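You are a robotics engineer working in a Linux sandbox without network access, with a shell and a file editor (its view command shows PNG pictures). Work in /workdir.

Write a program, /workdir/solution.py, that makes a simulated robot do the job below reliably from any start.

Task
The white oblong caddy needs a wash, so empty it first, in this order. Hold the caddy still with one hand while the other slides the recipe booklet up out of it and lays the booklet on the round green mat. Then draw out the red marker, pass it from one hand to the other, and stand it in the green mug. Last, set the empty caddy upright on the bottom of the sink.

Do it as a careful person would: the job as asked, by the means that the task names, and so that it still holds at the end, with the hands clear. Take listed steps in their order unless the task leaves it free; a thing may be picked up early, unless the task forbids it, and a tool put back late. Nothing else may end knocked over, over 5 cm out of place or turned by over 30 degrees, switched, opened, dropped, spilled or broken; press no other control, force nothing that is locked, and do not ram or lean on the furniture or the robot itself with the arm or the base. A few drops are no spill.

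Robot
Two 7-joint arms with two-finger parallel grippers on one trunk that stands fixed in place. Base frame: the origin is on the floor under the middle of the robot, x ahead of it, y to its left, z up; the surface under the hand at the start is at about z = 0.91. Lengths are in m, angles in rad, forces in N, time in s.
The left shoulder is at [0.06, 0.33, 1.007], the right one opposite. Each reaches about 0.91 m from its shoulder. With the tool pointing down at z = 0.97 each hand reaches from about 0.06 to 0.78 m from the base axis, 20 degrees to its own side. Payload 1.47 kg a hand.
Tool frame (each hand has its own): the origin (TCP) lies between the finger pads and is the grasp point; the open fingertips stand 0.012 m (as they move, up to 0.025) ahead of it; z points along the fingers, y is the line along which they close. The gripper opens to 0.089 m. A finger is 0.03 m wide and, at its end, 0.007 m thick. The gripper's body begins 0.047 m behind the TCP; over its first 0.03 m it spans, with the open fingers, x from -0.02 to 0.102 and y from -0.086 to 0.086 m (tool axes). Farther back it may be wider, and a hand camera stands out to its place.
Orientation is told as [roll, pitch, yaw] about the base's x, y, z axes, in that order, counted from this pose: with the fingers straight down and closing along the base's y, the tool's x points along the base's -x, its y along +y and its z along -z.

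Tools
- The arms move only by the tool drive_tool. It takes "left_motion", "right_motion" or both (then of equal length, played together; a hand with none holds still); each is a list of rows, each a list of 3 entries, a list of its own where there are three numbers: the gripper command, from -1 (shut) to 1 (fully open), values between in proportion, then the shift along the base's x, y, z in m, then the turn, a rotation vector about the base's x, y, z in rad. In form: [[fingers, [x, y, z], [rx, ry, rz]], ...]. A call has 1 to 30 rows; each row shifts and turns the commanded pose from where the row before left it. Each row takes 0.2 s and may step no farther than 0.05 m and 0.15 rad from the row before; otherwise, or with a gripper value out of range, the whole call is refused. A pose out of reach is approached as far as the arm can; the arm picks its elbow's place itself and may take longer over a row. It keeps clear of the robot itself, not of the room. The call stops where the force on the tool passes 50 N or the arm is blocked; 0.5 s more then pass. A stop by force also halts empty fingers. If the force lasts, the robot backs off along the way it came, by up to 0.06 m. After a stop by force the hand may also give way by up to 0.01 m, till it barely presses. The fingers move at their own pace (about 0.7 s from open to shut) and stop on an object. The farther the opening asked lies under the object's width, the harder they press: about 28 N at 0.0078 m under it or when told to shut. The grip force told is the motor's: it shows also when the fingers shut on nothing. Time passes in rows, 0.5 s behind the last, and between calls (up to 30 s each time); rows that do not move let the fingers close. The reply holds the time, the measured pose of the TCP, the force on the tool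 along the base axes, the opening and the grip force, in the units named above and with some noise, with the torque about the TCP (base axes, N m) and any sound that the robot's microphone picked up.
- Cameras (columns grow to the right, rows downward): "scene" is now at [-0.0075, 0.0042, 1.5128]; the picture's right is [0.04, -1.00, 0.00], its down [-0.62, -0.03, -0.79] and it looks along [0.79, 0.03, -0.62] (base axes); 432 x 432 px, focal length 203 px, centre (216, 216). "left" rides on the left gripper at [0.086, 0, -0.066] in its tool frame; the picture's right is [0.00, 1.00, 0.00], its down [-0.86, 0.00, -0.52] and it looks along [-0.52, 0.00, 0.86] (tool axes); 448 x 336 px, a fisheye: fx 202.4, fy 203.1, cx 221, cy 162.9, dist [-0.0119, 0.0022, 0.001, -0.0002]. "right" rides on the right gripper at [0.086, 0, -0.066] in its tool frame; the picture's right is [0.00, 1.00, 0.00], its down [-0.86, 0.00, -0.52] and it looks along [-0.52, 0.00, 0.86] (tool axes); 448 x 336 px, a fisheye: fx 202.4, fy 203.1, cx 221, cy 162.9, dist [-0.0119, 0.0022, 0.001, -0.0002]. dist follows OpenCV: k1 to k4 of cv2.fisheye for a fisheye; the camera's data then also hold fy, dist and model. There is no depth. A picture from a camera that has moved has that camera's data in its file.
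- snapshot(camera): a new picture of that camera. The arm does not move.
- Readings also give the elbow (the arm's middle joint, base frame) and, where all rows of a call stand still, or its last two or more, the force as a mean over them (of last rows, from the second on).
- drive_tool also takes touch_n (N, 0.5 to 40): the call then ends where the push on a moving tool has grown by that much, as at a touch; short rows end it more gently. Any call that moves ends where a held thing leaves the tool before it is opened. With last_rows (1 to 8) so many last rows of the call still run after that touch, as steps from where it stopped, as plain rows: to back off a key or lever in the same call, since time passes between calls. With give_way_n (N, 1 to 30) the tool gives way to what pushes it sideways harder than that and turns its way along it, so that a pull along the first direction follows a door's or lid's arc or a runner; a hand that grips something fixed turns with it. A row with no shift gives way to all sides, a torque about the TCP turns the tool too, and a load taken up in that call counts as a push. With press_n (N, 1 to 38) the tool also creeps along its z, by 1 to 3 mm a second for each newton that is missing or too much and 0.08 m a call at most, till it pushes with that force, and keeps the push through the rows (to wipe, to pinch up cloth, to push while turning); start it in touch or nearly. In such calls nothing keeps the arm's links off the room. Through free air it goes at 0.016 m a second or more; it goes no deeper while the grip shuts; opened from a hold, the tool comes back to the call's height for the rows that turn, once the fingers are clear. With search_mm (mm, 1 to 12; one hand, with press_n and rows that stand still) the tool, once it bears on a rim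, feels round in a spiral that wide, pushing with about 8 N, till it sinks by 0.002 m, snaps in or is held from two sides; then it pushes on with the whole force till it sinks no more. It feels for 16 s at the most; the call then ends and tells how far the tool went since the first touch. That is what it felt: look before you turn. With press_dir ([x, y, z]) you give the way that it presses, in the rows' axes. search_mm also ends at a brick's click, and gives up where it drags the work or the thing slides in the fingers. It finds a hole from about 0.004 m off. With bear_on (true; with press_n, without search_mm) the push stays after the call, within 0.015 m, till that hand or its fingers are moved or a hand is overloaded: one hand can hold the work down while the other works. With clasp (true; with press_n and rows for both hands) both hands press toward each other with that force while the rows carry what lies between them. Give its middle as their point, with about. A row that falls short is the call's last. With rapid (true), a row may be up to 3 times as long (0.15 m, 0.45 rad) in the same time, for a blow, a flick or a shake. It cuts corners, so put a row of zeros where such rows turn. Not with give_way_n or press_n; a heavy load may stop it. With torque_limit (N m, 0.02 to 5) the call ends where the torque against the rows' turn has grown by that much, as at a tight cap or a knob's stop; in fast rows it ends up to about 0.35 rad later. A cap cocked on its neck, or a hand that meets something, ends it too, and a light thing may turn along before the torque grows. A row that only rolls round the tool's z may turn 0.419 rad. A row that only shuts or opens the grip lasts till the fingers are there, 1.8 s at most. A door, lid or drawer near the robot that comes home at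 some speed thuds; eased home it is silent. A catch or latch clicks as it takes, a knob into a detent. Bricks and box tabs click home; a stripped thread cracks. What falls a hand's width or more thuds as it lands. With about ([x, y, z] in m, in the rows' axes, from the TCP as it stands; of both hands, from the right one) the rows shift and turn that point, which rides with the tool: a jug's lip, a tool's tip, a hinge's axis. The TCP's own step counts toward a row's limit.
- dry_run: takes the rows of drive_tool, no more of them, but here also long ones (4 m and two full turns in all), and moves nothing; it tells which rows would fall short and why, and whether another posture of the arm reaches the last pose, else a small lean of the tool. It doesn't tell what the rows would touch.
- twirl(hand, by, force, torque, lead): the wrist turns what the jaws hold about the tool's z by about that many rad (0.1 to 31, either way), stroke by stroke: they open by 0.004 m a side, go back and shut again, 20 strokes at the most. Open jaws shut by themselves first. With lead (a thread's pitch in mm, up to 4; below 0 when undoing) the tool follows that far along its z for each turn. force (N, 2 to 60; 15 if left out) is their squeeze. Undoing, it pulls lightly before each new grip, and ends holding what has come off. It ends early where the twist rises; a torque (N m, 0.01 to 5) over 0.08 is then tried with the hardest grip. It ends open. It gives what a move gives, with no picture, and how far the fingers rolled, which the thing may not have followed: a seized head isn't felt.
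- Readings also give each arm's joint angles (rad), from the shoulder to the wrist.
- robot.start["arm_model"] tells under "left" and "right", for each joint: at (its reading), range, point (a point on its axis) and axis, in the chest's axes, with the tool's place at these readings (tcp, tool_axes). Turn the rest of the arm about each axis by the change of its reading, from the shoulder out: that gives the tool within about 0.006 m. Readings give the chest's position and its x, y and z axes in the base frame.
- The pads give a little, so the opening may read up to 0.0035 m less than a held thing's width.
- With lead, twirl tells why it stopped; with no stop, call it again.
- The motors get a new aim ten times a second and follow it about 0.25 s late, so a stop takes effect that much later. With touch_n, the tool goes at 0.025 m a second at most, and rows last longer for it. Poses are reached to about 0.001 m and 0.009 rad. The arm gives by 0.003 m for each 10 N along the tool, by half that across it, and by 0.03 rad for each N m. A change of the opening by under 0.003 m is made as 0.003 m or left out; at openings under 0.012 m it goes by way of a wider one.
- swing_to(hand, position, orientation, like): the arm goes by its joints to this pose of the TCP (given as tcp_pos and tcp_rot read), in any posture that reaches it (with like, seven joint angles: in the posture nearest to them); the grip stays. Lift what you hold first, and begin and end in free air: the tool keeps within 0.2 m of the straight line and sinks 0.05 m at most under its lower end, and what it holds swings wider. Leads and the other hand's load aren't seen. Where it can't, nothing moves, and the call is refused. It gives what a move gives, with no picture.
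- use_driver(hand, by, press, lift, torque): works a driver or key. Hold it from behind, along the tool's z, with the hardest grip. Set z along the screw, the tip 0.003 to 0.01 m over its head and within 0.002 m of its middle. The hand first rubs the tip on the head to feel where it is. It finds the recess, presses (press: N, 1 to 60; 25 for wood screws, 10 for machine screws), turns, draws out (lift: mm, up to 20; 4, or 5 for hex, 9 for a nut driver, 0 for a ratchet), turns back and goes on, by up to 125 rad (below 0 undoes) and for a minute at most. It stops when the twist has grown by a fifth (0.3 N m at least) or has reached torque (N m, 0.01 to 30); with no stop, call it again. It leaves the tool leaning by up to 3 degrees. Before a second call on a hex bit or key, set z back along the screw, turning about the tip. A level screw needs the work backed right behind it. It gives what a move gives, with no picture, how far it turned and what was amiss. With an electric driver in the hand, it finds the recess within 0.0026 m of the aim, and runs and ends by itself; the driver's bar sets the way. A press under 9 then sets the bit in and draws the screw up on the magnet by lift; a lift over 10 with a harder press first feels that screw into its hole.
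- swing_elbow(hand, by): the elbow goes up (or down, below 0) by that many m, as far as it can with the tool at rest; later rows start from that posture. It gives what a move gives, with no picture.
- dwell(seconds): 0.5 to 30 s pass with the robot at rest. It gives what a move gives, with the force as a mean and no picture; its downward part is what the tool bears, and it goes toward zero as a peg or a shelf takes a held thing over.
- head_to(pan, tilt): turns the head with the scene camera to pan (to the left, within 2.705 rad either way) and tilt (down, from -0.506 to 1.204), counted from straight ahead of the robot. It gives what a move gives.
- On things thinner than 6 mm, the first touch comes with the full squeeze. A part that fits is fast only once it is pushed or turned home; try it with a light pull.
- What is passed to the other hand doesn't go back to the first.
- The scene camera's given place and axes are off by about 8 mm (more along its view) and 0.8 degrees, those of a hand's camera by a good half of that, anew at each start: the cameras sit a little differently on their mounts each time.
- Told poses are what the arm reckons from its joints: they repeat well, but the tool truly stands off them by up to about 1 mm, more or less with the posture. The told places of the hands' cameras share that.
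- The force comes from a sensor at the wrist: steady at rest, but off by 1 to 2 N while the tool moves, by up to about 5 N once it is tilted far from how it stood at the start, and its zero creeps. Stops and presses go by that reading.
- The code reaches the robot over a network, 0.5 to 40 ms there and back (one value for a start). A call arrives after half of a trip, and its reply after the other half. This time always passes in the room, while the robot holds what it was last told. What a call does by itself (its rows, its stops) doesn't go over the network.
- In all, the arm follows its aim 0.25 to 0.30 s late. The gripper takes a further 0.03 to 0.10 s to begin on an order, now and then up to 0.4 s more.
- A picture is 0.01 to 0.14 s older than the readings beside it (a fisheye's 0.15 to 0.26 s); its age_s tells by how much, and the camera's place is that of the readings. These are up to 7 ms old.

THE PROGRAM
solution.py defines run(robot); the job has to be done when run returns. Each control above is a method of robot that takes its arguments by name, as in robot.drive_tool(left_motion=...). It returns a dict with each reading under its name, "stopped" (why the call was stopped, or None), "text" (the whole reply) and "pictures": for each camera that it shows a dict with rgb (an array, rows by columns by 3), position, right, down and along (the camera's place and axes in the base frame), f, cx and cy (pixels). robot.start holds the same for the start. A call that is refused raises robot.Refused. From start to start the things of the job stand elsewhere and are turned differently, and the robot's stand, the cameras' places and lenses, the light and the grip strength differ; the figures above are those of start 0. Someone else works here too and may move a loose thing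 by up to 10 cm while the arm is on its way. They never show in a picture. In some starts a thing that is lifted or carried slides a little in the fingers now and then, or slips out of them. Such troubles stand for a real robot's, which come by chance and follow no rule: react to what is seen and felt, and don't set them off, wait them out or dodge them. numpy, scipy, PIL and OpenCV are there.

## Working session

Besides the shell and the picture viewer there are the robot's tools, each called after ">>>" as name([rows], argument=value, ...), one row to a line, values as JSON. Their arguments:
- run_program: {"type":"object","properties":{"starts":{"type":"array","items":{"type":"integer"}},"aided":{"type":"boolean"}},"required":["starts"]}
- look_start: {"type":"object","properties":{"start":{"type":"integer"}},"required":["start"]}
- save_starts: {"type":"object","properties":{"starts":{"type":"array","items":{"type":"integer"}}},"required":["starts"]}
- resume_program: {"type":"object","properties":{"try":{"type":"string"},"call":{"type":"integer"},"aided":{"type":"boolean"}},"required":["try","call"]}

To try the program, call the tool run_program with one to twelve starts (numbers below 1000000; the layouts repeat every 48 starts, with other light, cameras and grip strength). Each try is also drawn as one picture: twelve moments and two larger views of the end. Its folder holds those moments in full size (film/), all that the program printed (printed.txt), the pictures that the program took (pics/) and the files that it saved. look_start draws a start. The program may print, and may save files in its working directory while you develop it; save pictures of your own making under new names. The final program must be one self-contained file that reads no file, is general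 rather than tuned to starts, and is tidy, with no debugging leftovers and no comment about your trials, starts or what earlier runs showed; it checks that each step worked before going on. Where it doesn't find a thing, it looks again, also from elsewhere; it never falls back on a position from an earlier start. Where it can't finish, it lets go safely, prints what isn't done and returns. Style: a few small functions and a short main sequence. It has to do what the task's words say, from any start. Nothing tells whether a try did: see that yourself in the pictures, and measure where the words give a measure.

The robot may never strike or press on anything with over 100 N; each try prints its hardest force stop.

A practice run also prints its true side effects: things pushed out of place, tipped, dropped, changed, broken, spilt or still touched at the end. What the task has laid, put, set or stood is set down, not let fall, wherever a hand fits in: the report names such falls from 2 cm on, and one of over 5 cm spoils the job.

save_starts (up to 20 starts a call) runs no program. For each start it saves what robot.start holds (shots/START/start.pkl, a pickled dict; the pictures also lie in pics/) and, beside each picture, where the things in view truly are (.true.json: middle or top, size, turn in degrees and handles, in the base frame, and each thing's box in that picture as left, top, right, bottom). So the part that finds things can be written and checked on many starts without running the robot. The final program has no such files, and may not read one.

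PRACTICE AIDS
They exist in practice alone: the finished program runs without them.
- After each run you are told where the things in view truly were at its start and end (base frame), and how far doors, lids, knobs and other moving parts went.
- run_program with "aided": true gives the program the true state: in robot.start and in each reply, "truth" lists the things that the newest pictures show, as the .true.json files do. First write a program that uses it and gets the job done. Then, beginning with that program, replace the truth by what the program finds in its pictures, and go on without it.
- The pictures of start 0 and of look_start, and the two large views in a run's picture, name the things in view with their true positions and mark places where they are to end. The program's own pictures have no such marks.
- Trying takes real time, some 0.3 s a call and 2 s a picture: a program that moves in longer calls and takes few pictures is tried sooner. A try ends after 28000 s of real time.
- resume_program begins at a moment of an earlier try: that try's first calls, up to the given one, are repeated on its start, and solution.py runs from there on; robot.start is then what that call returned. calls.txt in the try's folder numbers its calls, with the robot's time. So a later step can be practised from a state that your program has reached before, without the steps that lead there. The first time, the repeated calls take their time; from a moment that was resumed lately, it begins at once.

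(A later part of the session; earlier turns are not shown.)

>>> run_program(starts=[1001,1002,1003,1004,1005,1006,1007,1008,1009,1010,1011,1012])

```text
start 1001: the program ran to its end; ended at 205 s after 104 calls; force stops 0; side effects: none; picture: runs/023_start1001/film.png
truly, at the start (base frame, m): white recipe caddy middle [0.551, 0.028, 0.957], turned 27.0 degrees; recipe booklet middle [0.53, 0.044, 1.017], turned 27.0 degrees; green trivet top [0.67, -0.3, 0.916], turned 90.0 degrees; red marker middle [0.581, 0.027, 0.962], turned 27.0 degrees; mug top [0.838, -0.197, 0.917], turned -72.0 degrees; sink bowl inside top [0.652, 0.375, 0.74], turned -90.0 degrees; marker cap middle [0.609, 0.041, 1.012], turned 27.0 degrees
truly, at the end (base frame, m): white recipe caddy middle [0.606, 0.261, 0.787], turned 90.0 degrees; recipe booklet middle [0.663, -0.289, 0.919], turned -4.0 degrees; green trivet top [0.67, -0.3, 0.916], turned 90.0 degrees; mug top [0.838, -0.197, 0.917], turned -72.0 degrees; sink bowl inside top [0.652, 0.375, 0.74], turned -90.0 degrees
truly, parts that move: tap spout turns from 0 (shut) to 60 (open) degrees: 0 at the start, 0 to 0 on the way, 0 at the end; tap lever turns from 0 (shut) to 40 (open) degrees: -0 at the start, -0 to -0 on the way, -0 at the end; right sink counter sink cupboard door turns from 0 (shut) to 94 (open) degrees: 0 at the start, 0 to 0 on the way, 0 at the end

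start 1002: the program ran to its end; ended at 199 s after 103 calls; force stops 0; side effects: none; picture: runs/023_start1002/film.png
truly, at the start (base frame, m): white recipe caddy middle [0.402, 0.018, 0.957], turned -94.0 degrees; recipe booklet middle [0.426, 0.028, 1.017], turned -94.0 degrees; green trivet top [0.484, -0.3, 0.916], turned 90.0 degrees; red marker middle [0.386, -0.007, 0.962], turned -94.0 degrees; mug top [0.698, -0.057, 0.917], turned -39.0 degrees; sink bowl inside top [0.602, 0.375, 0.74], turned -90.0 degrees; marker cap middle [0.383, -0.039, 1.012], turned -94.0 degrees; silicone trivet middle [0.484, -0.3, 0.913], turned 90.0 degrees
truly, at the end (base frame, m): white recipe caddy middle [0.558, 0.293, 0.787], turned -45.0 degrees; recipe booklet middle [0.488, -0.295, 0.919], turned -179.0 degrees; green trivet top [0.484, -0.3, 0.916], turned 90.0 degrees; mug top [0.698, -0.057, 0.917], turned -39.0 degrees; sink bowl inside top [0.602, 0.375, 0.74], turned -90.0 degrees; silicone trivet middle [0.484, -0.3, 0.913], turned 90.0 degrees
truly, parts that move: tap spout turns from 0 (shut) to 60 (open) degrees: 0 at the start, 0 to 0 on the way, 0 at the end; tap lever turns from 0 (shut) to 40 (open) degrees: -0 at the start, -0 to -0 on the way, -0 at the end; right sink counter sink cupboard door turns from 0 (shut) to 94 (open) degrees: 0 at the start, 0 to 0 on the way, 0 at the end

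start 1003: the program ran to its end; ended at 243 s after 122 calls; force stops 0; side effects: none; picture: runs/023_start1003/film.png
truly, at the start (base frame, m): white recipe caddy middle [0.43, -0.097, 0.957], turned -137.0 degrees; recipe booklet middle [0.455, -0.106, 1.017], turned -137.0 degrees; green trivet top [0.5, -0.307, 0.916], turned 90.0 degrees; mug top [0.74, -0.195, 0.917], turned 72.0 degrees; sink bowl inside top [0.652, 0.325, 0.74], turned -90.0 degrees; marker cap middle [0.378, -0.126, 1.012], turned -137.0 degrees; silicone trivet middle [0.5, -0.307, 0.913], turned 90.0 degrees
truly, at the end (base frame, m): white recipe caddy middle [0.574, 0.241, 0.787], turned -45.0 degrees; recipe booklet middle [0.5, -0.295, 0.919], turned -153.0 degrees; green trivet top [0.5, -0.307, 0.916], turned 90.0 degrees; red marker middle [0.752, -0.187, 0.967], turned 178.0 degrees; mug top [0.74, -0.195, 0.917], turned 72.0 degrees; sink bowl inside top [0.652, 0.325, 0.74], turned -90.0 degrees; silicone trivet middle [0.5, -0.307, 0.913], turned 90.0 degrees
truly, parts that move: tap spout turns from 0 (shut) to 60 (open) degrees: 0 at the start, 0 to 0 on the way, 0 at the end; tap lever turns from 0 (shut) to 40 (open) degrees: -0 at the start, -0 to -0 on the way, -0 at the end; right sink counter sink cupboard door turns from 0 (shut) to 94 (open) degrees: 0 at the start, 0 to 0 on the way, 0 at the end
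Trying again: the marker slipped out of the left hand

start 1004: the program ran to its end; ended at 187 s after 101 calls; force stops 0; side effects: none; picture: runs/023_start1004/film.png
truly, at the start (base frame, m): white recipe caddy middle [0.551, 0.079, 0.959], turned -84.0 degrees; recipe booklet middle [0.573, 0.092, 1.019], turned -84.0 degrees; green trivet top [0.465, -0.25, 0.916], turned 90.0 degrees; mug top [0.696, -0.042, 0.917], turned 80.0 degrees; sink bowl inside top [0.652, 0.425, 0.74], turned -90.0 degrees; marker cap middle [0.542, 0.019, 1.012], turned -84.0 degrees; silicone trivet middle [0.465, -0.25, 0.913], turned 90.0 degrees
truly, at the end (base frame, m): white recipe caddy middle [0.599, 0.341, 0.787], turned -30.0 degrees; recipe booklet middle [0.481, -0.241, 0.919], turned -140.0 degrees; green trivet top [0.465, -0.25, 0.916], turned 90.0 degrees; sink bowl inside top [0.652, 0.425, 0.74], turned -90.0 degrees; silicone trivet middle [0.465, -0.25, 0.913], turned 90.0 degrees
truly, parts that move: tap lever turns from 0 (shut) to 40 (open) degrees: -0 at the start, -0 to -0 on the way, -0 at the end; tap spout turns from 0 (shut) to 60 (open) degrees: 0 at the start, 0 to 0 on the way, 0 at the end; right sink counter sink cupboard door turns from 0 (shut) to 94 (open) degrees: 0 at the start, 0 to 0 on the way, 0 at the end

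start 1005: the program ran to its end; ended at 200 s after 102 calls; force stops 0; side effects: none; picture: runs/023_start1005/film.png
truly, at the start (base frame, m): white recipe caddy middle [0.574, -0.079, 0.957], turned 128.0 degrees; recipe booklet middle [0.563, -0.103, 1.017], turned 128.0 degrees; green trivet top [0.53, -0.3, 0.916], turned 90.0 degrees; mug top [0.83, -0.271, 0.917], turned 165.0 degrees; sink bowl inside top [0.652, 0.375, 0.74], turned -90.0 degrees; marker cap middle [0.55, -0.024, 1.012], turned 128.0 degrees; silicone trivet middle [0.53, -0.3, 0.913], turned 90.0 degrees
truly, at the end (base frame, m): white recipe caddy middle [0.609, 0.292, 0.787], turned 150.0 degrees; recipe booklet middle [0.533, -0.288, 0.919], turned 4.0 degrees; green trivet top [0.53, -0.3, 0.916], turned 90.0 degrees; mug top [0.83, -0.271, 0.917], turned 164.0 degrees; sink bowl inside top [0.652, 0.375, 0.74], turned -90.0 degrees; silicone trivet middle [0.53, -0.3, 0.913], turned 90.0 degrees
truly, parts that move: tap spout turns from 0 (shut) to 60 (open) degrees: 0 at the start, 0 to 0 on the way, 0 at the end; tap lever turns from 0 (shut) to 40 (open) degrees: -0 at the start, -0 to -0 on the way, -0 at the end

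start 1006: the program ran to its end; ended at 201 s after 104 calls; force stops 0; side effects: none; picture: runs/023_start1006/film.png
truly, at the start (base frame, m): white recipe caddy middle [0.482, 0.037, 0.957], turned 10.0 degrees; recipe booklet middle [0.466, 0.058, 1.017], turned 10.0 degrees; green trivet top [0.508, -0.3, 0.916], turned 90.0 degrees; red marker middle [0.51, 0.027, 0.962], turned 10.0 degrees; mug top [0.669, 0.046, 0.917], turned 162.0 degrees; sink bowl inside top [0.702, 0.375, 0.74], turned -90.0 degrees; marker cap middle [0.541, 0.033, 1.012], turned 10.0 degrees; silicone trivet middle [0.508, -0.3, 0.913], turned 90.0 degrees; mug middle [0.652, 0.052, 0.957], turned 162.0 degrees
truly, at the end (base frame, m): white recipe caddy middle [0.657, 0.298, 0.787], turned 135.0 degrees; recipe booklet middle [0.502, -0.292, 0.919], turned -4.0 degrees; green trivet top [0.508, -0.3, 0.916], turned 90.0 degrees; mug top [0.669, 0.046, 0.917], turned 162.0 degrees; sink bowl inside top [0.702, 0.375, 0.74], turned -90.0 degrees; silicone trivet middle [0.508, -0.3, 0.913], turned 90.0 degrees; marker cap middle [0.686, 0.075, 1.022], turned -39.0 degrees
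truly, parts that move: tap spout turns from 0 (shut) to 60 (open) degrees: 0 at the start, 0 to 0 on the way, 0 at the end; tap lever turns from 0 (shut) to 40 (open) degrees: -0 at the start, -0 to -0 on the way, -0 at the end; right sink counter sink cupboard door turns from 0 (shut) to 94 (open) degrees: 0 at the start, 0 to 0 on the way, 0 at the end

start 1007: the program ran to its end; ended at 216 s after 104 calls; force stops 0; side effects: none; picture: runs/023_start1007/film.png
truly, at the start (base frame, m): white recipe caddy middle [0.431, -0.183, 0.957], turned 83.0 degrees; recipe booklet middle [0.406, -0.192, 1.017], turned 83.0 degrees; green trivet top [0.575, -0.3, 0.916], turned 90.0 degrees; sink bowl inside top [0.652, 0.375, 0.74], turned -90.0 degrees; marker cap middle [0.453, -0.127, 1.012], turned 83.0 degrees; silicone trivet middle [0.575, -0.3, 0.913], turned 90.0 degrees; mug middle [0.655, 0.03, 0.957], turned -127.0 degrees
truly, at the end (base frame, m): white recipe caddy middle [0.605, 0.29, 0.787], turned 150.0 degrees; recipe booklet middle [0.576, -0.294, 0.919], turned -17.0 degrees; green trivet top [0.575, -0.3, 0.916], turned 90.0 degrees; red marker middle [0.67, 0.041, 0.968], turned 163.0 degrees; mug top [0.666, 0.044, 0.917], turned -127.0 degrees; sink bowl inside top [0.652, 0.375, 0.74], turned -90.0 degrees; silicone trivet middle [0.575, -0.3, 0.913], turned 90.0 degrees
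truly, parts that move: tap spout turns from 0 (shut) to 60 (open) degrees: 0 at the start, 0 to 0 on the way, 0 at the end; tap lever turns from 0 (shut) to 40 (open) degrees: -0 at the start, -0 to -0 on the way, -0 at the end; right sink counter sink cupboard door turns from 0 (shut) to 94 (open) degrees: 0 at the start, 0 to 0 on the way, 0 at the end

start 1008: the program ran to its end; ended at 259 s after 124 calls; force stops 0; side effects: none; picture: runs/023_start1008/film.png
truly, at the start (base frame, m): white recipe caddy middle [0.771, -0.155, 0.957], turned -107.0 degrees; recipe booklet middle [0.797, -0.15, 1.017], turned -107.0 degrees; green trivet top [0.562, -0.35, 0.916], turned 90.0 degrees; mug top [0.759, -0.368, 0.917], turned -135.0 degrees; sink bowl inside top [0.602, 0.325, 0.74], turned -90.0 degrees; silicone trivet middle [0.562, -0.35, 0.913], turned 90.0 degrees
truly, at the end (base frame, m): white recipe caddy middle [0.527, 0.245, 0.787], turned -44.0 degrees; recipe booklet middle [0.556, -0.344, 0.919], turned -179.0 degrees; green trivet top [0.562, -0.35, 0.916], turned 90.0 degrees; red marker middle [0.768, -0.358, 0.966], turned 141.0 degrees; mug top [0.759, -0.368, 0.917], turned -135.0 degrees; sink bowl inside top [0.602, 0.325, 0.74], turned -90.0 degrees; tap spout middle [0.759, 0.325, 1.182], turned to 0.0 degrees (shut 0.0, open 60.0)
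truly, parts that move: tap spout turns from 0 (shut) to 60 (open) degrees: 0 at the start, 0 to 0 on the way, 0 at the end; tap lever turns from 0 (shut) to 40 (open) degrees: -0 at the start, -0 to -0 on the way, -0 at the end; right sink counter sink cupboard door turns from 0 (shut) to 94 (open) degrees: 0 at the start, 0 to 0 on the way, 0 at the end
Trying again: the left arm finds no free way

start 1009: the program ran to its end; ended at 205 s after 106 calls; force stops 0; side effects: none; picture: runs/023_start1009/film.png
truly, at the start (base frame, m): white recipe caddy middle [0.457, 0.006, 0.957], turned 119.0 degrees; recipe booklet middle [0.442, -0.016, 1.017], turned 119.0 degrees; green trivet top [0.488, -0.25, 0.916], turned 90.0 degrees; mug top [0.725, -0.074, 0.917], turned -54.0 degrees; sink bowl inside top [0.702, 0.425, 0.74], turned -90.0 degrees; marker cap middle [0.442, 0.064, 1.012], turned 119.0 degrees; silicone trivet middle [0.488, -0.25, 0.913], turned 90.0 degrees
truly, at the end (base frame, m): white recipe caddy middle [0.655, 0.343, 0.787], turned -180.0 degrees; recipe booklet middle [0.492, -0.244, 0.919], turned -1.0 degrees; green trivet top [0.488, -0.25, 0.916], turned 90.0 degrees; mug top [0.725, -0.074, 0.917], turned -54.0 degrees; sink bowl inside top [0.702, 0.425, 0.74], turned -90.0 degrees; silicone trivet middle [0.488, -0.25, 0.913], turned 90.0 degrees
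truly, parts that move: tap spout turns from 0 (shut) to 60 (open) degrees: 0 at the start, 0 to 0 on the way, 0 at the end; right sink counter sink cupboard door turns from 0 (shut) to 94 (open) degrees: 0 at the start, 0 to 0 on the way, 0 at the end; tap lever turns from 0 (shut) to 40 (open) degrees: -0 at the start, -0 to -0 on the way, -0 at the end

start 1010: the program ran to its end; ended at 215 s after 106 calls; force stops 0; side effects: none; picture: runs/023_start1010/film.png
truly, at the start (base frame, m): white recipe caddy middle [0.422, -0.107, 0.957], turned -106.0 degrees; recipe booklet middle [0.448, -0.102, 1.017], turned -106.0 degrees; green trivet top [0.424, -0.3, 0.916], turned 90.0 degrees; mug top [0.836, -0.025, 0.917], turned -70.0 degrees; sink bowl inside top [0.652, 0.375, 0.74], turned -90.0 degrees; marker cap middle [0.392, -0.158, 1.012], turned -106.0 degrees; silicone trivet middle [0.424, -0.3, 0.913], turned 90.0 degrees
truly, at the end (base frame, m): white recipe caddy middle [0.604, 0.258, 0.787], turned -60.0 degrees; recipe booklet middle [0.438, -0.299, 0.919], turned 101.0 degrees; green trivet top [0.424, -0.3, 0.916], turned 90.0 degrees; mug top [0.836, -0.025, 0.917], turned -70.0 degrees; sink bowl inside top [0.652, 0.375, 0.74], turned -90.0 degrees; silicone trivet middle [0.424, -0.3, 0.913], turned 90.0 degrees
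truly, parts that move: tap spout turns from 0 (shut) to 60 (open) degrees: 0 at the start, 0 to 0 on the way, 0 at the end; tap lever turns from 0 (shut) to 40 (open) degrees: -0 at the start, -0 to -0 on the way, -0 at the end; right sink counter sink cupboard door turns from 0 (shut) to 94 (open) degrees: 0 at the start, 0 to 0 on the way, 0 at the end

start 1011: the program ran to its end; ended at 216 s after 109 calls; force stops 0; side effects: none; picture: runs/023_start1011/film.png
truly, at the start (base frame, m): white recipe caddy middle [0.351, 0.011, 0.957], turned 174.0 degrees; recipe booklet middle [0.361, -0.014, 1.017], turned 174.0 degrees; green trivet top [0.391, -0.3, 0.916], turned 90.0 degrees; sink bowl inside top [0.602, 0.375, 0.74], turned -90.0 degrees; marker cap middle [0.295, 0.031, 1.012], turned 175.0 degrees; mug middle [0.533, -0.131, 0.957], turned 87.0 degrees; silicone trivet middle [0.391, -0.3, 0.913], turned 90.0 degrees
truly, at the end (base frame, m): white recipe caddy middle [0.562, 0.29, 0.787], turned 180.0 degrees; recipe booklet middle [0.399, -0.287, 0.919], turned -173.0 degrees; green trivet top [0.391, -0.3, 0.916], turned 90.0 degrees; red marker middle [0.531, -0.151, 0.968], turned -151.0 degrees; mug top [0.532, -0.149, 0.917], turned 88.0 degrees; sink bowl inside top [0.602, 0.375, 0.74], turned -90.0 degrees; marker cap middle [0.531, -0.151, 1.027], turned -151.0 degrees; silicone trivet middle [0.391, -0.3, 0.913], turned 90.0 degrees; mug middle [0.533, -0.131, 0.957], turned 88.0 degrees
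truly, parts that move: tap spout turns from 0 (shut) to 60 (open) degrees: 0 at the start, 0 to 0 on the way, 0 at the end; tap lever turns from 0 (shut) to 40 (open) degrees: -0 at the start, -0 to -0 on the way, -0 at the end; right sink counter sink cupboard door turns from 0 (shut) to 94 (open) degrees: 0 at the start, 0 to 0 on the way, 0 at the end

start 1012: the program ran to its end; ended at 201 s after 104 calls; force stops 0; side effects: none; picture: runs/023_start1012/film.png
truly, at the start (base frame, m): white recipe caddy middle [0.375, -0.069, 0.957], turned -41.0 degrees; recipe booklet middle [0.381, -0.043, 1.017], turned -41.0 degrees; green trivet top [0.599, -0.3, 0.916], turned 90.0 degrees; red marker middle [0.385, -0.097, 0.962], turned -40.0 degrees; mug top [0.564, -0.03, 0.917], turned 90.0 degrees; sink bowl inside top [0.602, 0.375, 0.74], turned -90.0 degrees; marker cap middle [0.409, -0.118, 1.012], turned -40.0 degrees; mug middle [0.564, -0.012, 0.957], turned 90.0 degrees; silicone trivet middle [0.599, -0.3, 0.913], turned 90.0 degrees
truly, at the end (base frame, m): white recipe caddy middle [0.559, 0.296, 0.787], turned 0.0 degrees; recipe booklet middle [0.604, -0.294, 0.919], turned 149.0 degrees; green trivet top [0.599, -0.3, 0.916], turned 90.0 degrees; red marker middle [0.566, -0.015, 0.967], turned -75.0 degrees; mug top [0.564, -0.03, 0.917], turned 90.0 degrees; sink bowl inside top [0.602, 0.375, 0.74], turned -90.0 degrees; marker cap middle [0.563, 0.004, 1.023], turned -75.0 degrees
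truly, parts that move: tap spout turns from 0 (shut) to 60 (open) degrees: 0 at the start, 0 to 0 on the way, 0 at the end; tap lever turns from 0 (shut) to 40 (open) degrees: -0 at the start, -0 to -0 on the way, -0 at the end; right sink counter sink cupboard door turns from 0 (shut) to 94 (open) degrees: 0 at the start, 0 to 0 on the way, 0 at the end
```

```bash
cd /workdir; ls runs/023_start1001/film; cat > ends.py <<'EOF'
import sys,glob,cv2,numpy as np
T=[]
for d in sorted(glob.glob('runs/'+sys.argv[1]+'_*')):
    im=cv2.imread(d+'/film.png');fs=sorted(glob.glob(d+'/film/*.png'))
    f=cv2.imread([x for x in fs if 'scene' in x][-1] if any('scene' in x for x in fs) else fs[-1]);h,w=f.shape[:2]
    c=cv2.resize(f[int(.28*h):int(.72*h),int(.14*w):int(.92*w)],(500,282),interpolation=cv2.INTER_CUBIC)
    cv2.putText(c,d.split('start')[1],(4,18),0,.6,(0,0,255),2);T.append(c)
while len(T)%3: T.append(T[0]*0)
cv2.imwrite('v/ends.png',np.vstack([np.hstack(T[i:i+3]) for i in range(0,len(T),3)]))
EOF
python3 ends.py 023
```

```text
00_0s.png
01_8s.png
02_32s.png
03_46s.png
04_64s.png
05_87s.png
06_97s.png
07_122s.png
08_149s.png
09_160s.png
10_195s.png
11_205s.png
```

View /workdir/v/ends.png

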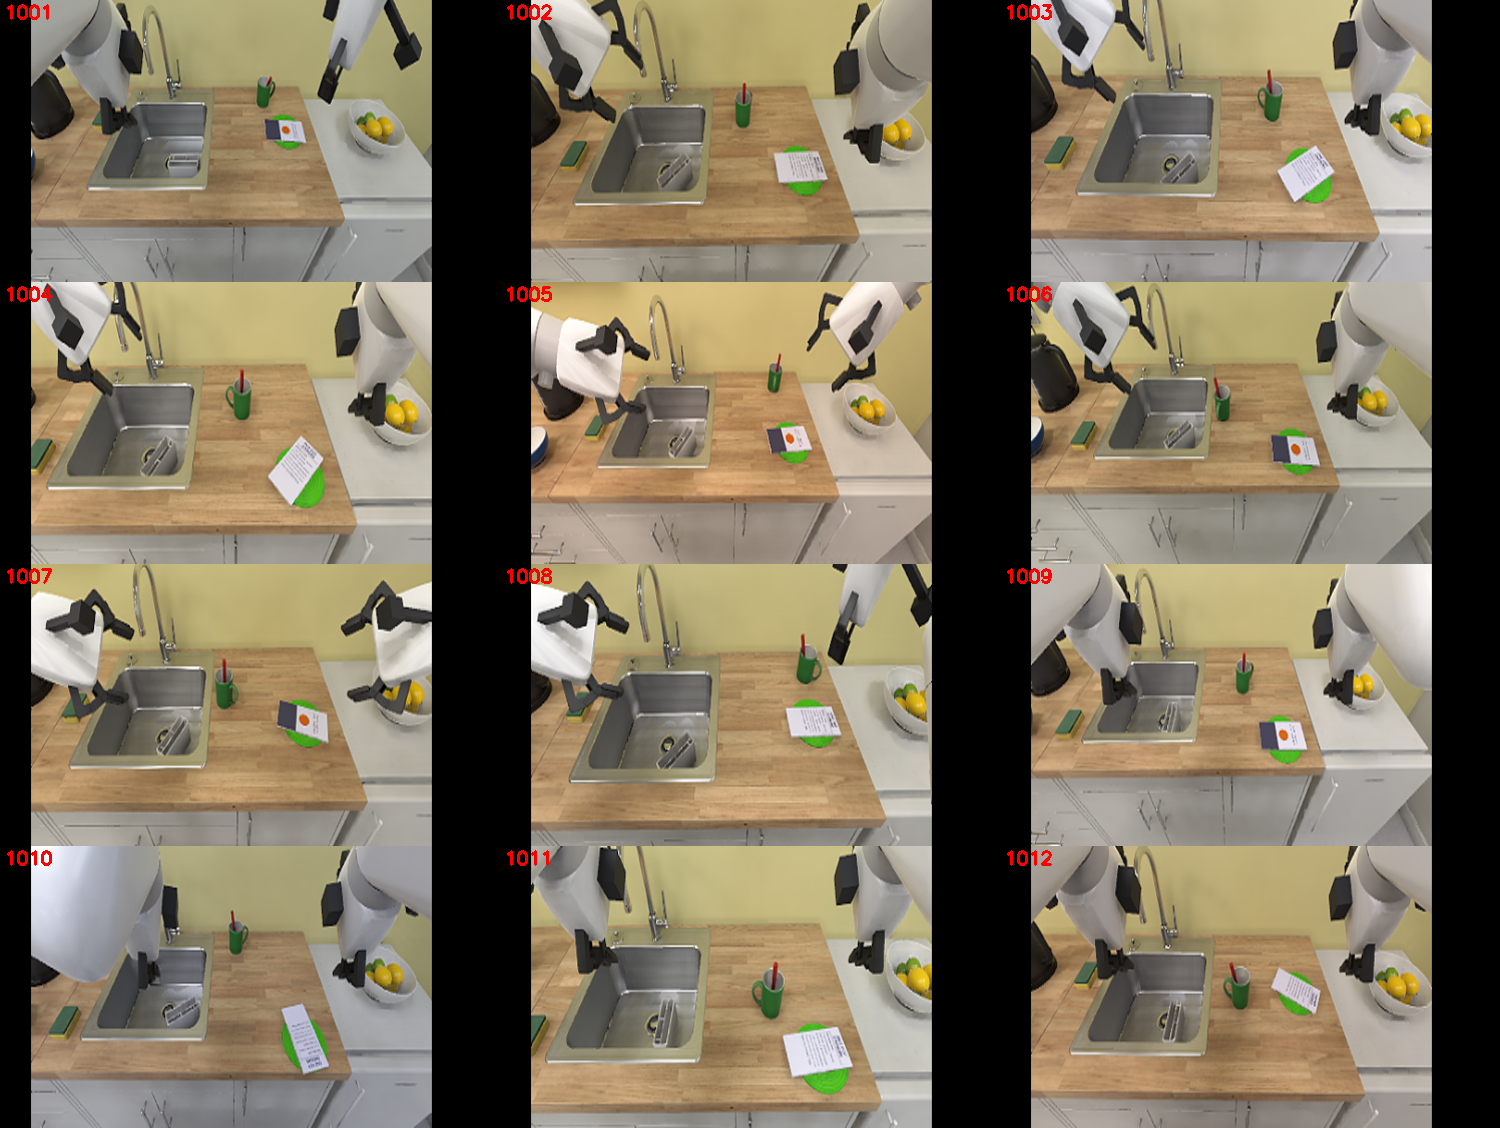

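>>> run_program(starts=[1013,1014,1015,1016,1017,1018,1019,1020,1021,1022,1023,1024])

```text
start 1013: the program ran to its end; ended at 261 s after 126 calls; force stops 0; side effects: none; picture: runs/024_start1013/film.png
truly, at the start (base frame, m): white recipe caddy middle [0.397, -0.026, 0.957], turned -58.0 degrees; recipe booklet middle [0.411, -0.003, 1.017], turned -58.0 degrees; green trivet top [0.402, -0.25, 0.916], turned 90.0 degrees; red marker middle [0.398, -0.056, 0.962], turned -58.0 degrees; mug top [0.624, -0.038, 0.917], turned 113.0 degrees; sink bowl inside top [0.602, 0.425, 0.74], turned -90.0 degrees; marker cap middle [0.415, -0.083, 1.012], turned -58.0 degrees; silicone trivet middle [0.402, -0.25, 0.913], turned 90.0 degrees; mug middle [0.617, -0.021, 0.957], turned 113.0 degrees
truly, at the end (base frame, m): white recipe caddy middle [0.557, 0.344, 0.787], turned 0.0 degrees; recipe booklet middle [0.422, -0.233, 0.919], turned -161.0 degrees; green trivet top [0.402, -0.25, 0.916], turned 90.0 degrees; sink bowl inside top [0.602, 0.425, 0.74], turned -90.0 degrees; silicone trivet middle [0.402, -0.25, 0.913], turned 90.0 degrees; marker cap middle [0.627, -0.039, 1.027], turned 22.0 degrees
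truly, parts that move: tap lever turns from 0 (shut) to 40 (open) degrees: -0 at the start, -0 to -0 on the way, -0 at the end; tap spout turns from 0 (shut) to 60 (open) degrees: 0 at the start, 0 to 0 on the way, 0 at the end; right sink counter sink cupboard door turns from 0 (shut) to 94 (open) degrees: 0 at the start, 0 to 0 on the way, 0 at the end
Trying again: the marker slipped out of the left hand

start 1014: the program ran to its end; ended at 193 s after 102 calls; force stops 0; side effects: none; picture: runs/024_start1014/film.png
truly, at the start (base frame, m): white recipe caddy middle [0.58, -0.086, 0.957], turned 126.0 degrees; recipe booklet middle [0.568, -0.11, 1.017], turned 126.0 degrees; green trivet top [0.606, -0.3, 0.916], turned 90.0 degrees; mug top [0.791, -0.008, 0.917], turned 158.0 degrees; sink bowl inside top [0.652, 0.375, 0.74], turned -90.0 degrees; marker cap middle [0.558, -0.031, 1.012], turned 126.0 degrees
truly, at the end (base frame, m): white recipe caddy middle [0.605, 0.297, 0.787], turned 166.0 degrees; recipe booklet middle [0.624, -0.298, 0.919], turned 85.0 degrees; green trivet top [0.606, -0.3, 0.916], turned 90.0 degrees; mug top [0.791, -0.008, 0.917], turned 158.0 degrees; sink bowl inside top [0.652, 0.375, 0.74], turned -90.0 degrees
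truly, parts that move: tap spout turns from 0 (shut) to 60 (open) degrees: 0 at the start, 0 to 0 on the way, 0 at the end; tap lever turns from 0 (shut) to 40 (open) degrees: -0 at the start, -0 to -0 on the way, -0 at the end; right sink counter sink cupboard door turns from 0 (shut) to 94 (open) degrees: 0 at the start, 0 to 0 on the way, 0 at the end

start 1015: the program ran to its end; ended at 258 s after 125 calls; force stops 0; side effects: none; picture: runs/024_start1015/film.png
truly, at the start (base frame, m): white recipe caddy middle [0.719, -0.059, 0.957], turned 125.0 degrees; recipe booklet middle [0.707, -0.082, 1.017], turned 125.0 degrees; green trivet top [0.734, -0.35, 0.916], turned 90.0 degrees; mug top [0.91, -0.27, 0.917], turned -80.0 degrees; sink bowl inside top [0.702, 0.325, 0.74], turned -90.0 degrees; marker cap middle [0.698, -0.003, 1.012], turned 125.0 degrees
truly, at the end (base frame, m): white recipe caddy middle [0.657, 0.241, 0.787], turned 165.0 degrees; recipe booklet middle [0.747, -0.354, 0.919], turned 63.0 degrees; green trivet top [0.734, -0.35, 0.916], turned 90.0 degrees; mug top [0.91, -0.27, 0.917], turned -80.0 degrees; sink bowl inside top [0.702, 0.325, 0.74], turned -90.0 degrees
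truly, parts that move: tap lever turns from 0 (shut) to 40 (open) degrees: -0 at the start, -0 to -0 on the way, -0 at the end; tap spout turns from 0 (shut) to 60 (open) degrees: 0 at the start, 0 to 0 on the way, 0 at the end; right sink counter sink cupboard door turns from 0 (shut) to 94 (open) degrees: 0 at the start, 0 to 0 on the way, 0 at the end
Trying again: the left arm finds no free way

start 1016: the program ran to its end; ended at 255 s after 126 calls; force stops 0; side effects: none; picture: runs/024_start1016/film.png
truly, at the start (base frame, m): white recipe caddy middle [0.544, -0.115, 0.957], turned -61.0 degrees; recipe booklet middle [0.559, -0.093, 1.017], turned -61.0 degrees; green trivet top [0.466, -0.35, 0.916], turned 90.0 degrees; mug top [0.742, -0.294, 0.917], turned 150.0 degrees; sink bowl inside top [0.502, 0.325, 0.74], turned -90.0 degrees; marker cap middle [0.559, -0.173, 1.012], turned -61.0 degrees; silicone trivet middle [0.466, -0.35, 0.913], turned 90.0 degrees; tap spout middle [0.659, 0.325, 1.182], turned to 0.0 degrees (shut 0.0, open 60.0)
truly, at the end (base frame, m): white recipe caddy middle [0.458, 0.241, 0.787], turned 135.0 degrees; recipe booklet middle [0.468, -0.339, 0.919], turned 165.0 degrees; green trivet top [0.466, -0.35, 0.916], turned 90.0 degrees; red marker middle [0.753, -0.301, 0.966], turned -160.0 degrees; mug top [0.742, -0.294, 0.917], turned 150.0 degrees; sink bowl inside top [0.502, 0.325, 0.74], turned -90.0 degrees; tap spout middle [0.659, 0.325, 1.182], turned to 0.0 degrees (shut 0.0, open 60.0); silicone trivet middle [0.466, -0.35, 0.913], turned 90.0 degrees
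truly, parts that move: tap spout turns from 0 (shut) to 60 (open) degrees: 0 at the start, 0 to 0 on the way, 0 at the end; tap lever turns from 0 (shut) to 40 (open) degrees: -0 at the start, -0 to -0 on the way, -0 at the end; right sink counter sink cupboard door turns from 0 (shut) to 94 (open) degrees: 0 at the start, 0 to 0 on the way, 0 at the end
Trying again: the left arm finds no free way

start 1017: the program ran to its end; ended at 245 s after 125 calls; force stops 0; side effects: none; picture: runs/024_start1017/film.png
truly, at the start (base frame, m): white recipe caddy middle [0.557, 0.035, 0.959], turned -41.0 degrees; recipe booklet middle [0.564, 0.06, 1.019], turned -41.0 degrees; green trivet top [0.403, -0.3, 0.916], turned 90.0 degrees; mug top [0.768, 0.035, 0.917], turned 66.0 degrees; sink bowl inside top [0.652, 0.375, 0.74], turned -90.0 degrees; marker cap middle [0.591, -0.015, 1.012], turned -40.0 degrees; silicone trivet middle [0.403, -0.3, 0.913], turned 90.0 degrees
truly, at the end (base frame, m): white recipe caddy middle [0.607, 0.291, 0.787], turned -30.0 degrees; recipe booklet middle [0.407, -0.297, 0.919], turned 167.0 degrees; green trivet top [0.403, -0.3, 0.916], turned 90.0 degrees; mug top [0.768, 0.035, 0.917], turned 66.0 degrees; sink bowl inside top [0.652, 0.375, 0.74], turned -90.0 degrees; silicone trivet middle [0.403, -0.3, 0.913], turned 90.0 degrees
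truly, parts that move: tap lever turns from 0 (shut) to 40 (open) degrees: -0 at the start, -0 to -0 on the way, -0 at the end; tap spout turns from 0 (shut) to 60 (open) degrees: 0 at the start, 0 to 0 on the way, 0 at the end; right sink counter sink cupboard door turns from 0 (shut) to 94 (open) degrees: 0 at the start, 0 to 0 on the way, 0 at the end
Trying again: the left arm finds no free way

start 1018: the program ran to its end; ended at 263 s after 138 calls; force stops 0; side effects: none; picture: runs/024_start1018/film.png
truly, at the start (base frame, m): white recipe caddy middle [0.476, -0.157, 0.957], turned 112.0 degrees; recipe booklet middle [0.459, -0.177, 1.017], turned 112.0 degrees; green trivet top [0.531, -0.35, 0.916], turned 90.0 degrees; mug top [0.718, -0.375, 0.917], turned -115.0 degrees; sink bowl inside top [0.602, 0.325, 0.74], turned -90.0 degrees; marker cap middle [0.469, -0.098, 1.012], turned 112.0 degrees; silicone trivet middle [0.531, -0.35, 0.913], turned 90.0 degrees
truly, at the end (base frame, m): white recipe caddy middle [0.556, 0.242, 0.787], turned -180.0 degrees; recipe booklet middle [0.541, -0.34, 0.919], turned -48.0 degrees; green trivet top [0.531, -0.35, 0.916], turned 90.0 degrees; mug top [0.718, -0.375, 0.917], turned -115.0 degrees; sink bowl inside top [0.602, 0.325, 0.74], turned -90.0 degrees; silicone trivet middle [0.531, -0.35, 0.913], turned 90.0 degrees
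truly, parts that move: tap spout turns from 0 (shut) to 60 (open) degrees: 0 at the start, 0 to 0 on the way, 0 at the end; tap lever turns from 0 (shut) to 40 (open) degrees: -0 at the start, -0 to -0 on the way, -0 at the end; right sink counter sink cupboard door turns from 0 (shut) to 94 (open) degrees: 0 at the start, 0 to 0 on the way, 0 at the end
Trying again: the marker slipped out of the left hand
Trying again: the caddy slipped out of the left hand

start 1019: the program ran to its end; ended at 311 s after 149 calls; force stops 0; side effects: none; picture: runs/024_start1019/film.png
truly, at the start (base frame, m): white recipe caddy middle [0.561, 0.011, 0.957], turned -118.0 degrees; recipe booklet middle [0.587, 0.01, 1.017], turned -118.0 degrees; green trivet top [0.637, -0.25, 0.916], turned 90.0 degrees; sink bowl inside top [0.702, 0.425, 0.74], turned -90.0 degrees; marker cap middle [0.521, -0.033, 1.012], turned -118.0 degrees
truly, at the end (base frame, m): white recipe caddy middle [0.655, 0.346, 0.787], turned -60.0 degrees; recipe booklet middle [0.65, -0.229, 0.919], turned 174.0 degrees; green trivet top [0.637, -0.25, 0.916], turned 90.0 degrees; mug top [0.706, 0.034, 0.917], turned 26.0 degrees; sink bowl inside top [0.702, 0.425, 0.74], turned -90.0 degrees
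truly, parts that move: tap spout turns from 0 (shut) to 60 (open) degrees: 0 at the start, 0 to 0 on the way, 0 at the end; tap lever turns from 0 (shut) to 40 (open) degrees: -0 at the start, -0 to -0 on the way, -0 at the end; right sink counter sink cupboard door turns from 0 (shut) to 94 (open) degrees: 0 at the start, 0 to 0 on the way, 0 at the end
Trying again: the left arm finds no free way

start 1020: the program ran to its end; ended at 262 s after 128 calls; force stops 0; side effects: none; picture: runs/024_start1020/film.png
truly, at the start (base frame, m): white recipe caddy middle [0.734, -0.147, 0.957], turned 8.0 degrees; recipe booklet middle [0.719, -0.125, 1.017], turned 8.0 degrees; green trivet top [0.545, -0.3, 0.916], turned 90.0 degrees; mug top [0.834, -0.288, 0.917], turned 88.0 degrees; sink bowl inside top [0.602, 0.375, 0.74], turned -90.0 degrees
truly, at the end (base frame, m): white recipe caddy middle [0.557, 0.263, 0.787], turned 89.0 degrees; recipe booklet middle [0.547, -0.296, 0.919], turned 15.0 degrees; green trivet top [0.545, -0.3, 0.916], turned 90.0 degrees; mug top [0.834, -0.288, 0.917], turned 88.0 degrees; sink bowl inside top [0.602, 0.375, 0.74], turned -90.0 degrees; silicone trivet middle [0.545, -0.3, 0.913], turned 90.0 degrees
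truly, parts that move: tap spout turns from 0 (shut) to 60 (open) degrees: 0 at the start, 0 to 0 on the way, 0 at the end; tap lever turns from 0 (shut) to 40 (open) degrees: -0 at the start, -0 to -0 on the way, -0 at the end; right sink counter sink cupboard door turns from 0 (shut) to 94 (open) degrees: 0 at the start, 0 to 0 on the way, 0 at the end
Trying again: the right arm finds no free way
Trying again: the left arm finds no free way

start 1021: the program ran to its end; ended at 214 s after 105 calls; force stops 0; side effects: none; picture: runs/024_start1021/film.png
truly, at the start (base frame, m): white recipe caddy middle [0.414, -0.04, 0.957], turned -164.0 degrees; recipe booklet middle [0.432, -0.059, 1.017], turned -164.0 degrees; green trivet top [0.534, -0.35, 0.916], turned 90.0 degrees; mug top [0.723, -0.013, 0.917], turned 87.0 degrees; sink bowl inside top [0.652, 0.325, 0.74], turned -90.0 degrees; marker cap middle [0.354, -0.042, 1.012], turned -164.0 degrees; silicone trivet middle [0.534, -0.35, 0.913], turned 90.0 degrees
truly, at the end (base frame, m): white recipe caddy middle [0.608, 0.241, 0.787], turned -45.0 degrees; recipe booklet middle [0.535, -0.343, 0.919], turned 166.0 degrees; green trivet top [0.534, -0.35, 0.916], turned 90.0 degrees; mug top [0.723, -0.013, 0.917], turned 87.0 degrees; sink bowl inside top [0.652, 0.325, 0.74], turned -90.0 degrees; silicone trivet middle [0.534, -0.35, 0.913], turned 90.0 degrees
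truly, parts that move: tap spout turns from 0 (shut) to 60 (open) degrees: 0 at the start, 0 to 0 on the way, 0 at the end; tap lever turns from 0 (shut) to 40 (open) degrees: -0 at the start, -0 to -0 on the way, -0 at the end; right sink counter sink cupboard door turns from 0 (shut) to 94 (open) degrees: 0 at the start, 0 to 0 on the way, 0 at the end

start 1022: the program ran to its end; ended at 206 s after 104 calls; force stops 0; side effects: none; picture: runs/024_start1022/film.png
truly, at the start (base frame, m): white recipe caddy middle [0.424, 0.081, 0.957], turned 10.0 degrees; recipe booklet middle [0.408, 0.102, 1.017], turned 10.0 degrees; green trivet top [0.5, -0.282, 0.916], turned 90.0 degrees; red marker middle [0.452, 0.071, 0.962], turned 10.0 degrees; mug top [0.619, 0.059, 0.917], turned -119.0 degrees; sink bowl inside top [0.652, 0.425, 0.74], turned -90.0 degrees; marker cap middle [0.483, 0.077, 1.012], turned 10.0 degrees; silicone trivet middle [0.5, -0.282, 0.913], turned 90.0 degrees; mug middle [0.61, 0.043, 0.957], turned -119.0 degrees
truly, at the end (base frame, m): white recipe caddy middle [0.609, 0.31, 0.787], turned 90.0 degrees; recipe booklet middle [0.495, -0.276, 0.919], turned 26.0 degrees; green trivet top [0.5, -0.282, 0.916], turned 90.0 degrees; mug top [0.619, 0.059, 0.917], turned -119.0 degrees; sink bowl inside top [0.652, 0.425, 0.74], turned -90.0 degrees; silicone trivet middle [0.5, -0.282, 0.913], turned 90.0 degrees; marker cap middle [0.624, 0.092, 1.021], turned -89.0 degrees
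truly, parts that move: tap spout turns from 0 (shut) to 60 (open) degrees: 0 at the start, 0 to 0 on the way, 0 at the end; tap lever turns from 0 (shut) to 40 (open) degrees: -0 at the start, -0 to -0 on the way, -0 at the end; right sink counter sink cupboard door turns from 0 (shut) to 94 (open) degrees: 0 at the start, 0 to 0 on the way, 0 at the end

start 1023: the program ran to its end; ended at 210 s after 104 calls; force stops 0; side effects: none; picture: runs/024_start1023/film.png
truly, at the start (base frame, m): white recipe caddy middle [0.53, -0.015, 0.957], turned 159.0 degrees; recipe booklet middle [0.533, -0.041, 1.017], turned 159.0 degrees; green trivet top [0.592, -0.35, 0.916], turned 90.0 degrees; sink bowl inside top [0.602, 0.325, 0.74], turned -90.0 degrees; marker cap middle [0.481, 0.019, 1.012], turned 160.0 degrees; tap spout middle [0.759, 0.325, 1.182], turned to 0.0 degrees (shut 0.0, open 60.0)
truly, at the end (base frame, m): white recipe caddy middle [0.561, 0.246, 0.787], turned -179.0 degrees; recipe booklet middle [0.599, -0.337, 0.919], turned -13.0 degrees; green trivet top [0.592, -0.35, 0.916], turned 90.0 degrees; mug top [0.769, -0.093, 0.917], turned -177.0 degrees; sink bowl inside top [0.602, 0.325, 0.74], turned -90.0 degrees
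truly, parts that move: tap spout turns from 0 (shut) to 60 (open) degrees: 0 at the start, 0 to 0 on the way, 0 at the end; tap lever turns from 0 (shut) to 40 (open) degrees: -0 at the start, -0 to -0 on the way, -0 at the end; right sink counter sink cupboard door turns from 0 (shut) to 94 (open) degrees: 0 at the start, 0 to 0 on the way, 0 at the end

start 1024: the program ran to its end; ended at 451 s after 217 calls; force stops 0; side effects: none; picture: runs/024_start1024/film.png
truly, at the start (base frame, m): white recipe caddy middle [0.756, -0.047, 0.957], turned 87.0 degrees; recipe booklet middle [0.732, -0.058, 1.017], turned 87.0 degrees; green trivet top [0.518, -0.35, 0.916], turned 90.0 degrees; mug top [0.732, -0.228, 0.917], turned -133.0 degrees; sink bowl inside top [0.502, 0.325, 0.74], turned -90.0 degrees; tap spout middle [0.659, 0.325, 1.182], turned to 0.0 degrees (shut 0.0, open 60.0); silicone trivet middle [0.518, -0.35, 0.913], turned 90.0 degrees
truly, at the end (base frame, m): white recipe caddy middle [0.459, 0.248, 0.787], turned -179.0 degrees; recipe booklet middle [0.518, -0.332, 0.919], turned 0.0 degrees; green trivet top [0.518, -0.35, 0.916], turned 90.0 degrees; mug top [0.714, -0.24, 0.917], turned -122.0 degrees; sink bowl inside top [0.502, 0.325, 0.74], turned -90.0 degrees; tap spout middle [0.659, 0.325, 1.182], turned to 0.0 degrees (shut 0.0, open 60.0); silicone trivet middle [0.518, -0.35, 0.913], turned 90.0 degrees
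truly, parts that move: tap spout turns from 0 (shut) to 60 (open) degrees: 0 at the start, 0 to 0 on the way, 0 at the end; tap lever turns from 0 (shut) to 40 (open) degrees: -0 at the start, -0 to -0 on the way, -0 at the end; right sink counter sink cupboard door turns from 0 (shut) to 94 (open) degrees: 0 at the start, 0 to 0 on the way, 0 at the end
Trying again: the left arm finds no free way
Trying again: the left arm finds no free way
Trying again: the left arm finds no free way
Trying again: the left arm finds no free way
Trying again: the left arm finds no free way
Trying again: the left arm finds no free way
```

```bash
cd /workdir; python3 ends.py 024; md5sum solution.py
```

```text
9462664567f6eb26865d9d544ccba18a  solution.py
```

View /workdir/v/ends.png

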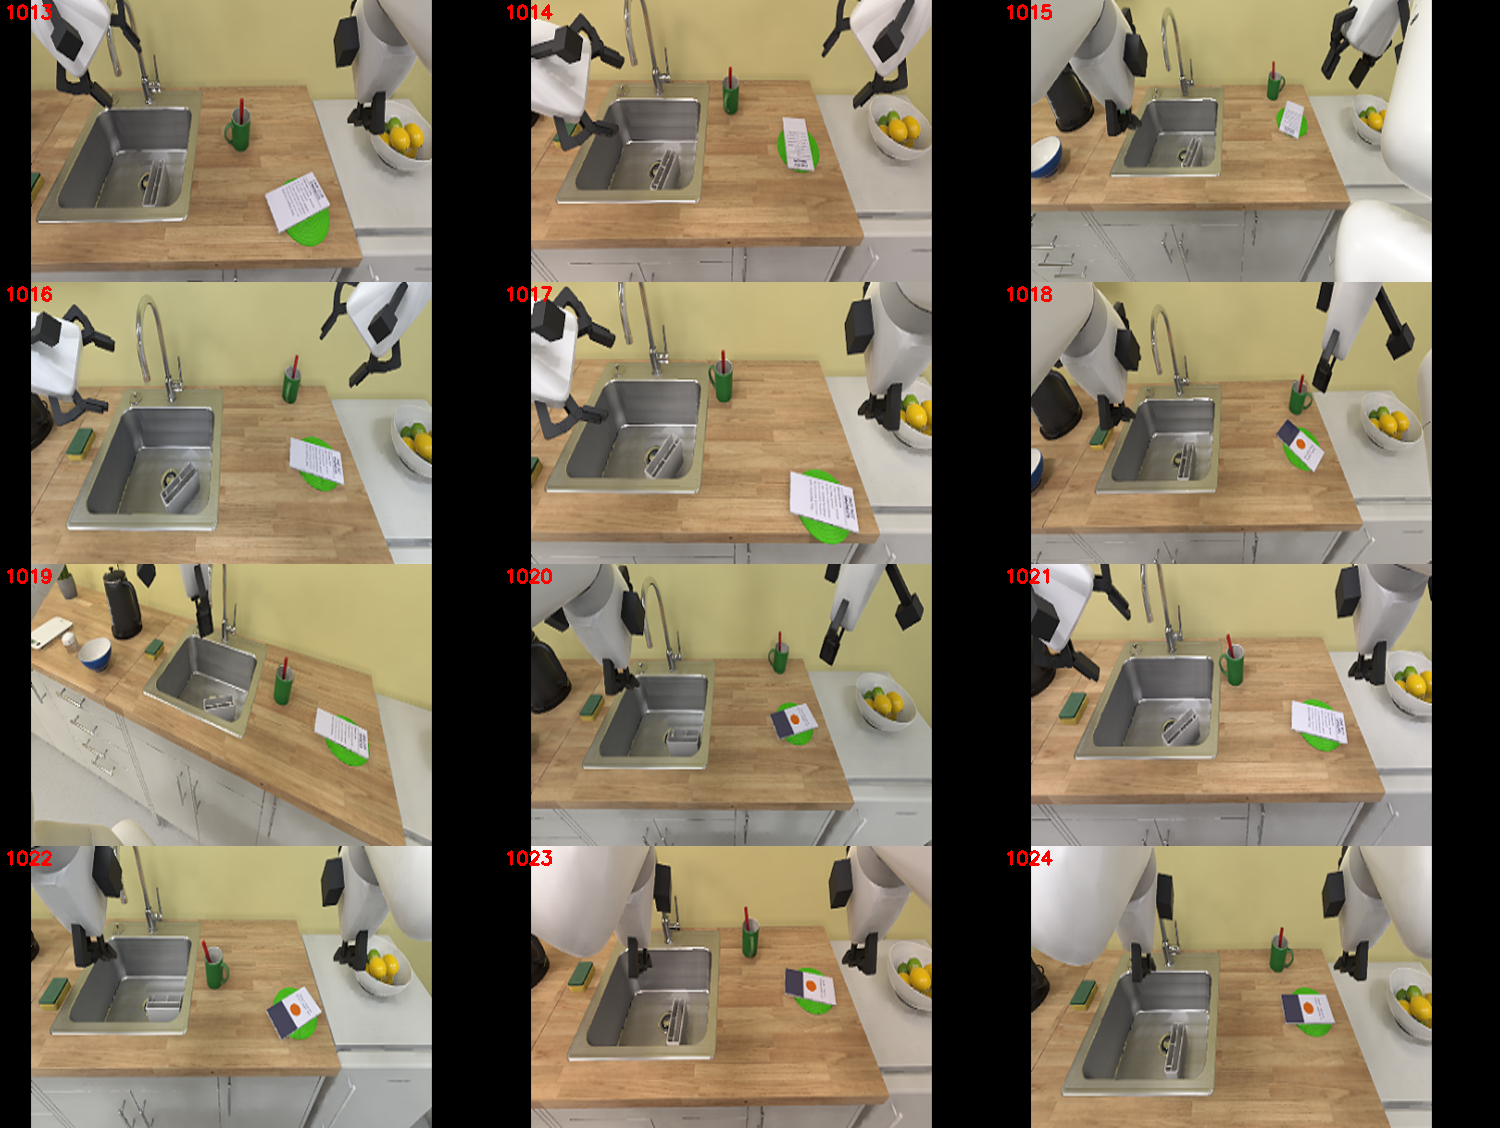

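```bash
cd /workdir; ls runs/024_start1024/pics | grep -c scene.png; python3 - <<'EOF'
import glob,cv2,numpy as np
fs=sorted(glob.glob('/workdir/runs/024_start1024/pics/*scene.png'))[1:21]
T=[]
for f in fs:
    im=cv2.imread(f);c=cv2.resize(im[130:250,180:330],(300,240),interpolation=cv2.INTER_CUBIC);cv2.putText(c,f.split('/')[-1][:3],(3,16),0,.55,(0,0,255),2);T.append(c)
while len(T)%5:T.append(T[0]*0)
cv2.imwrite('/workdir/v/a.png',np.vstack([np.hstack(T[i:i+5]) for i in range(0,len(T),5)]))
EOF
```

```text
34
```

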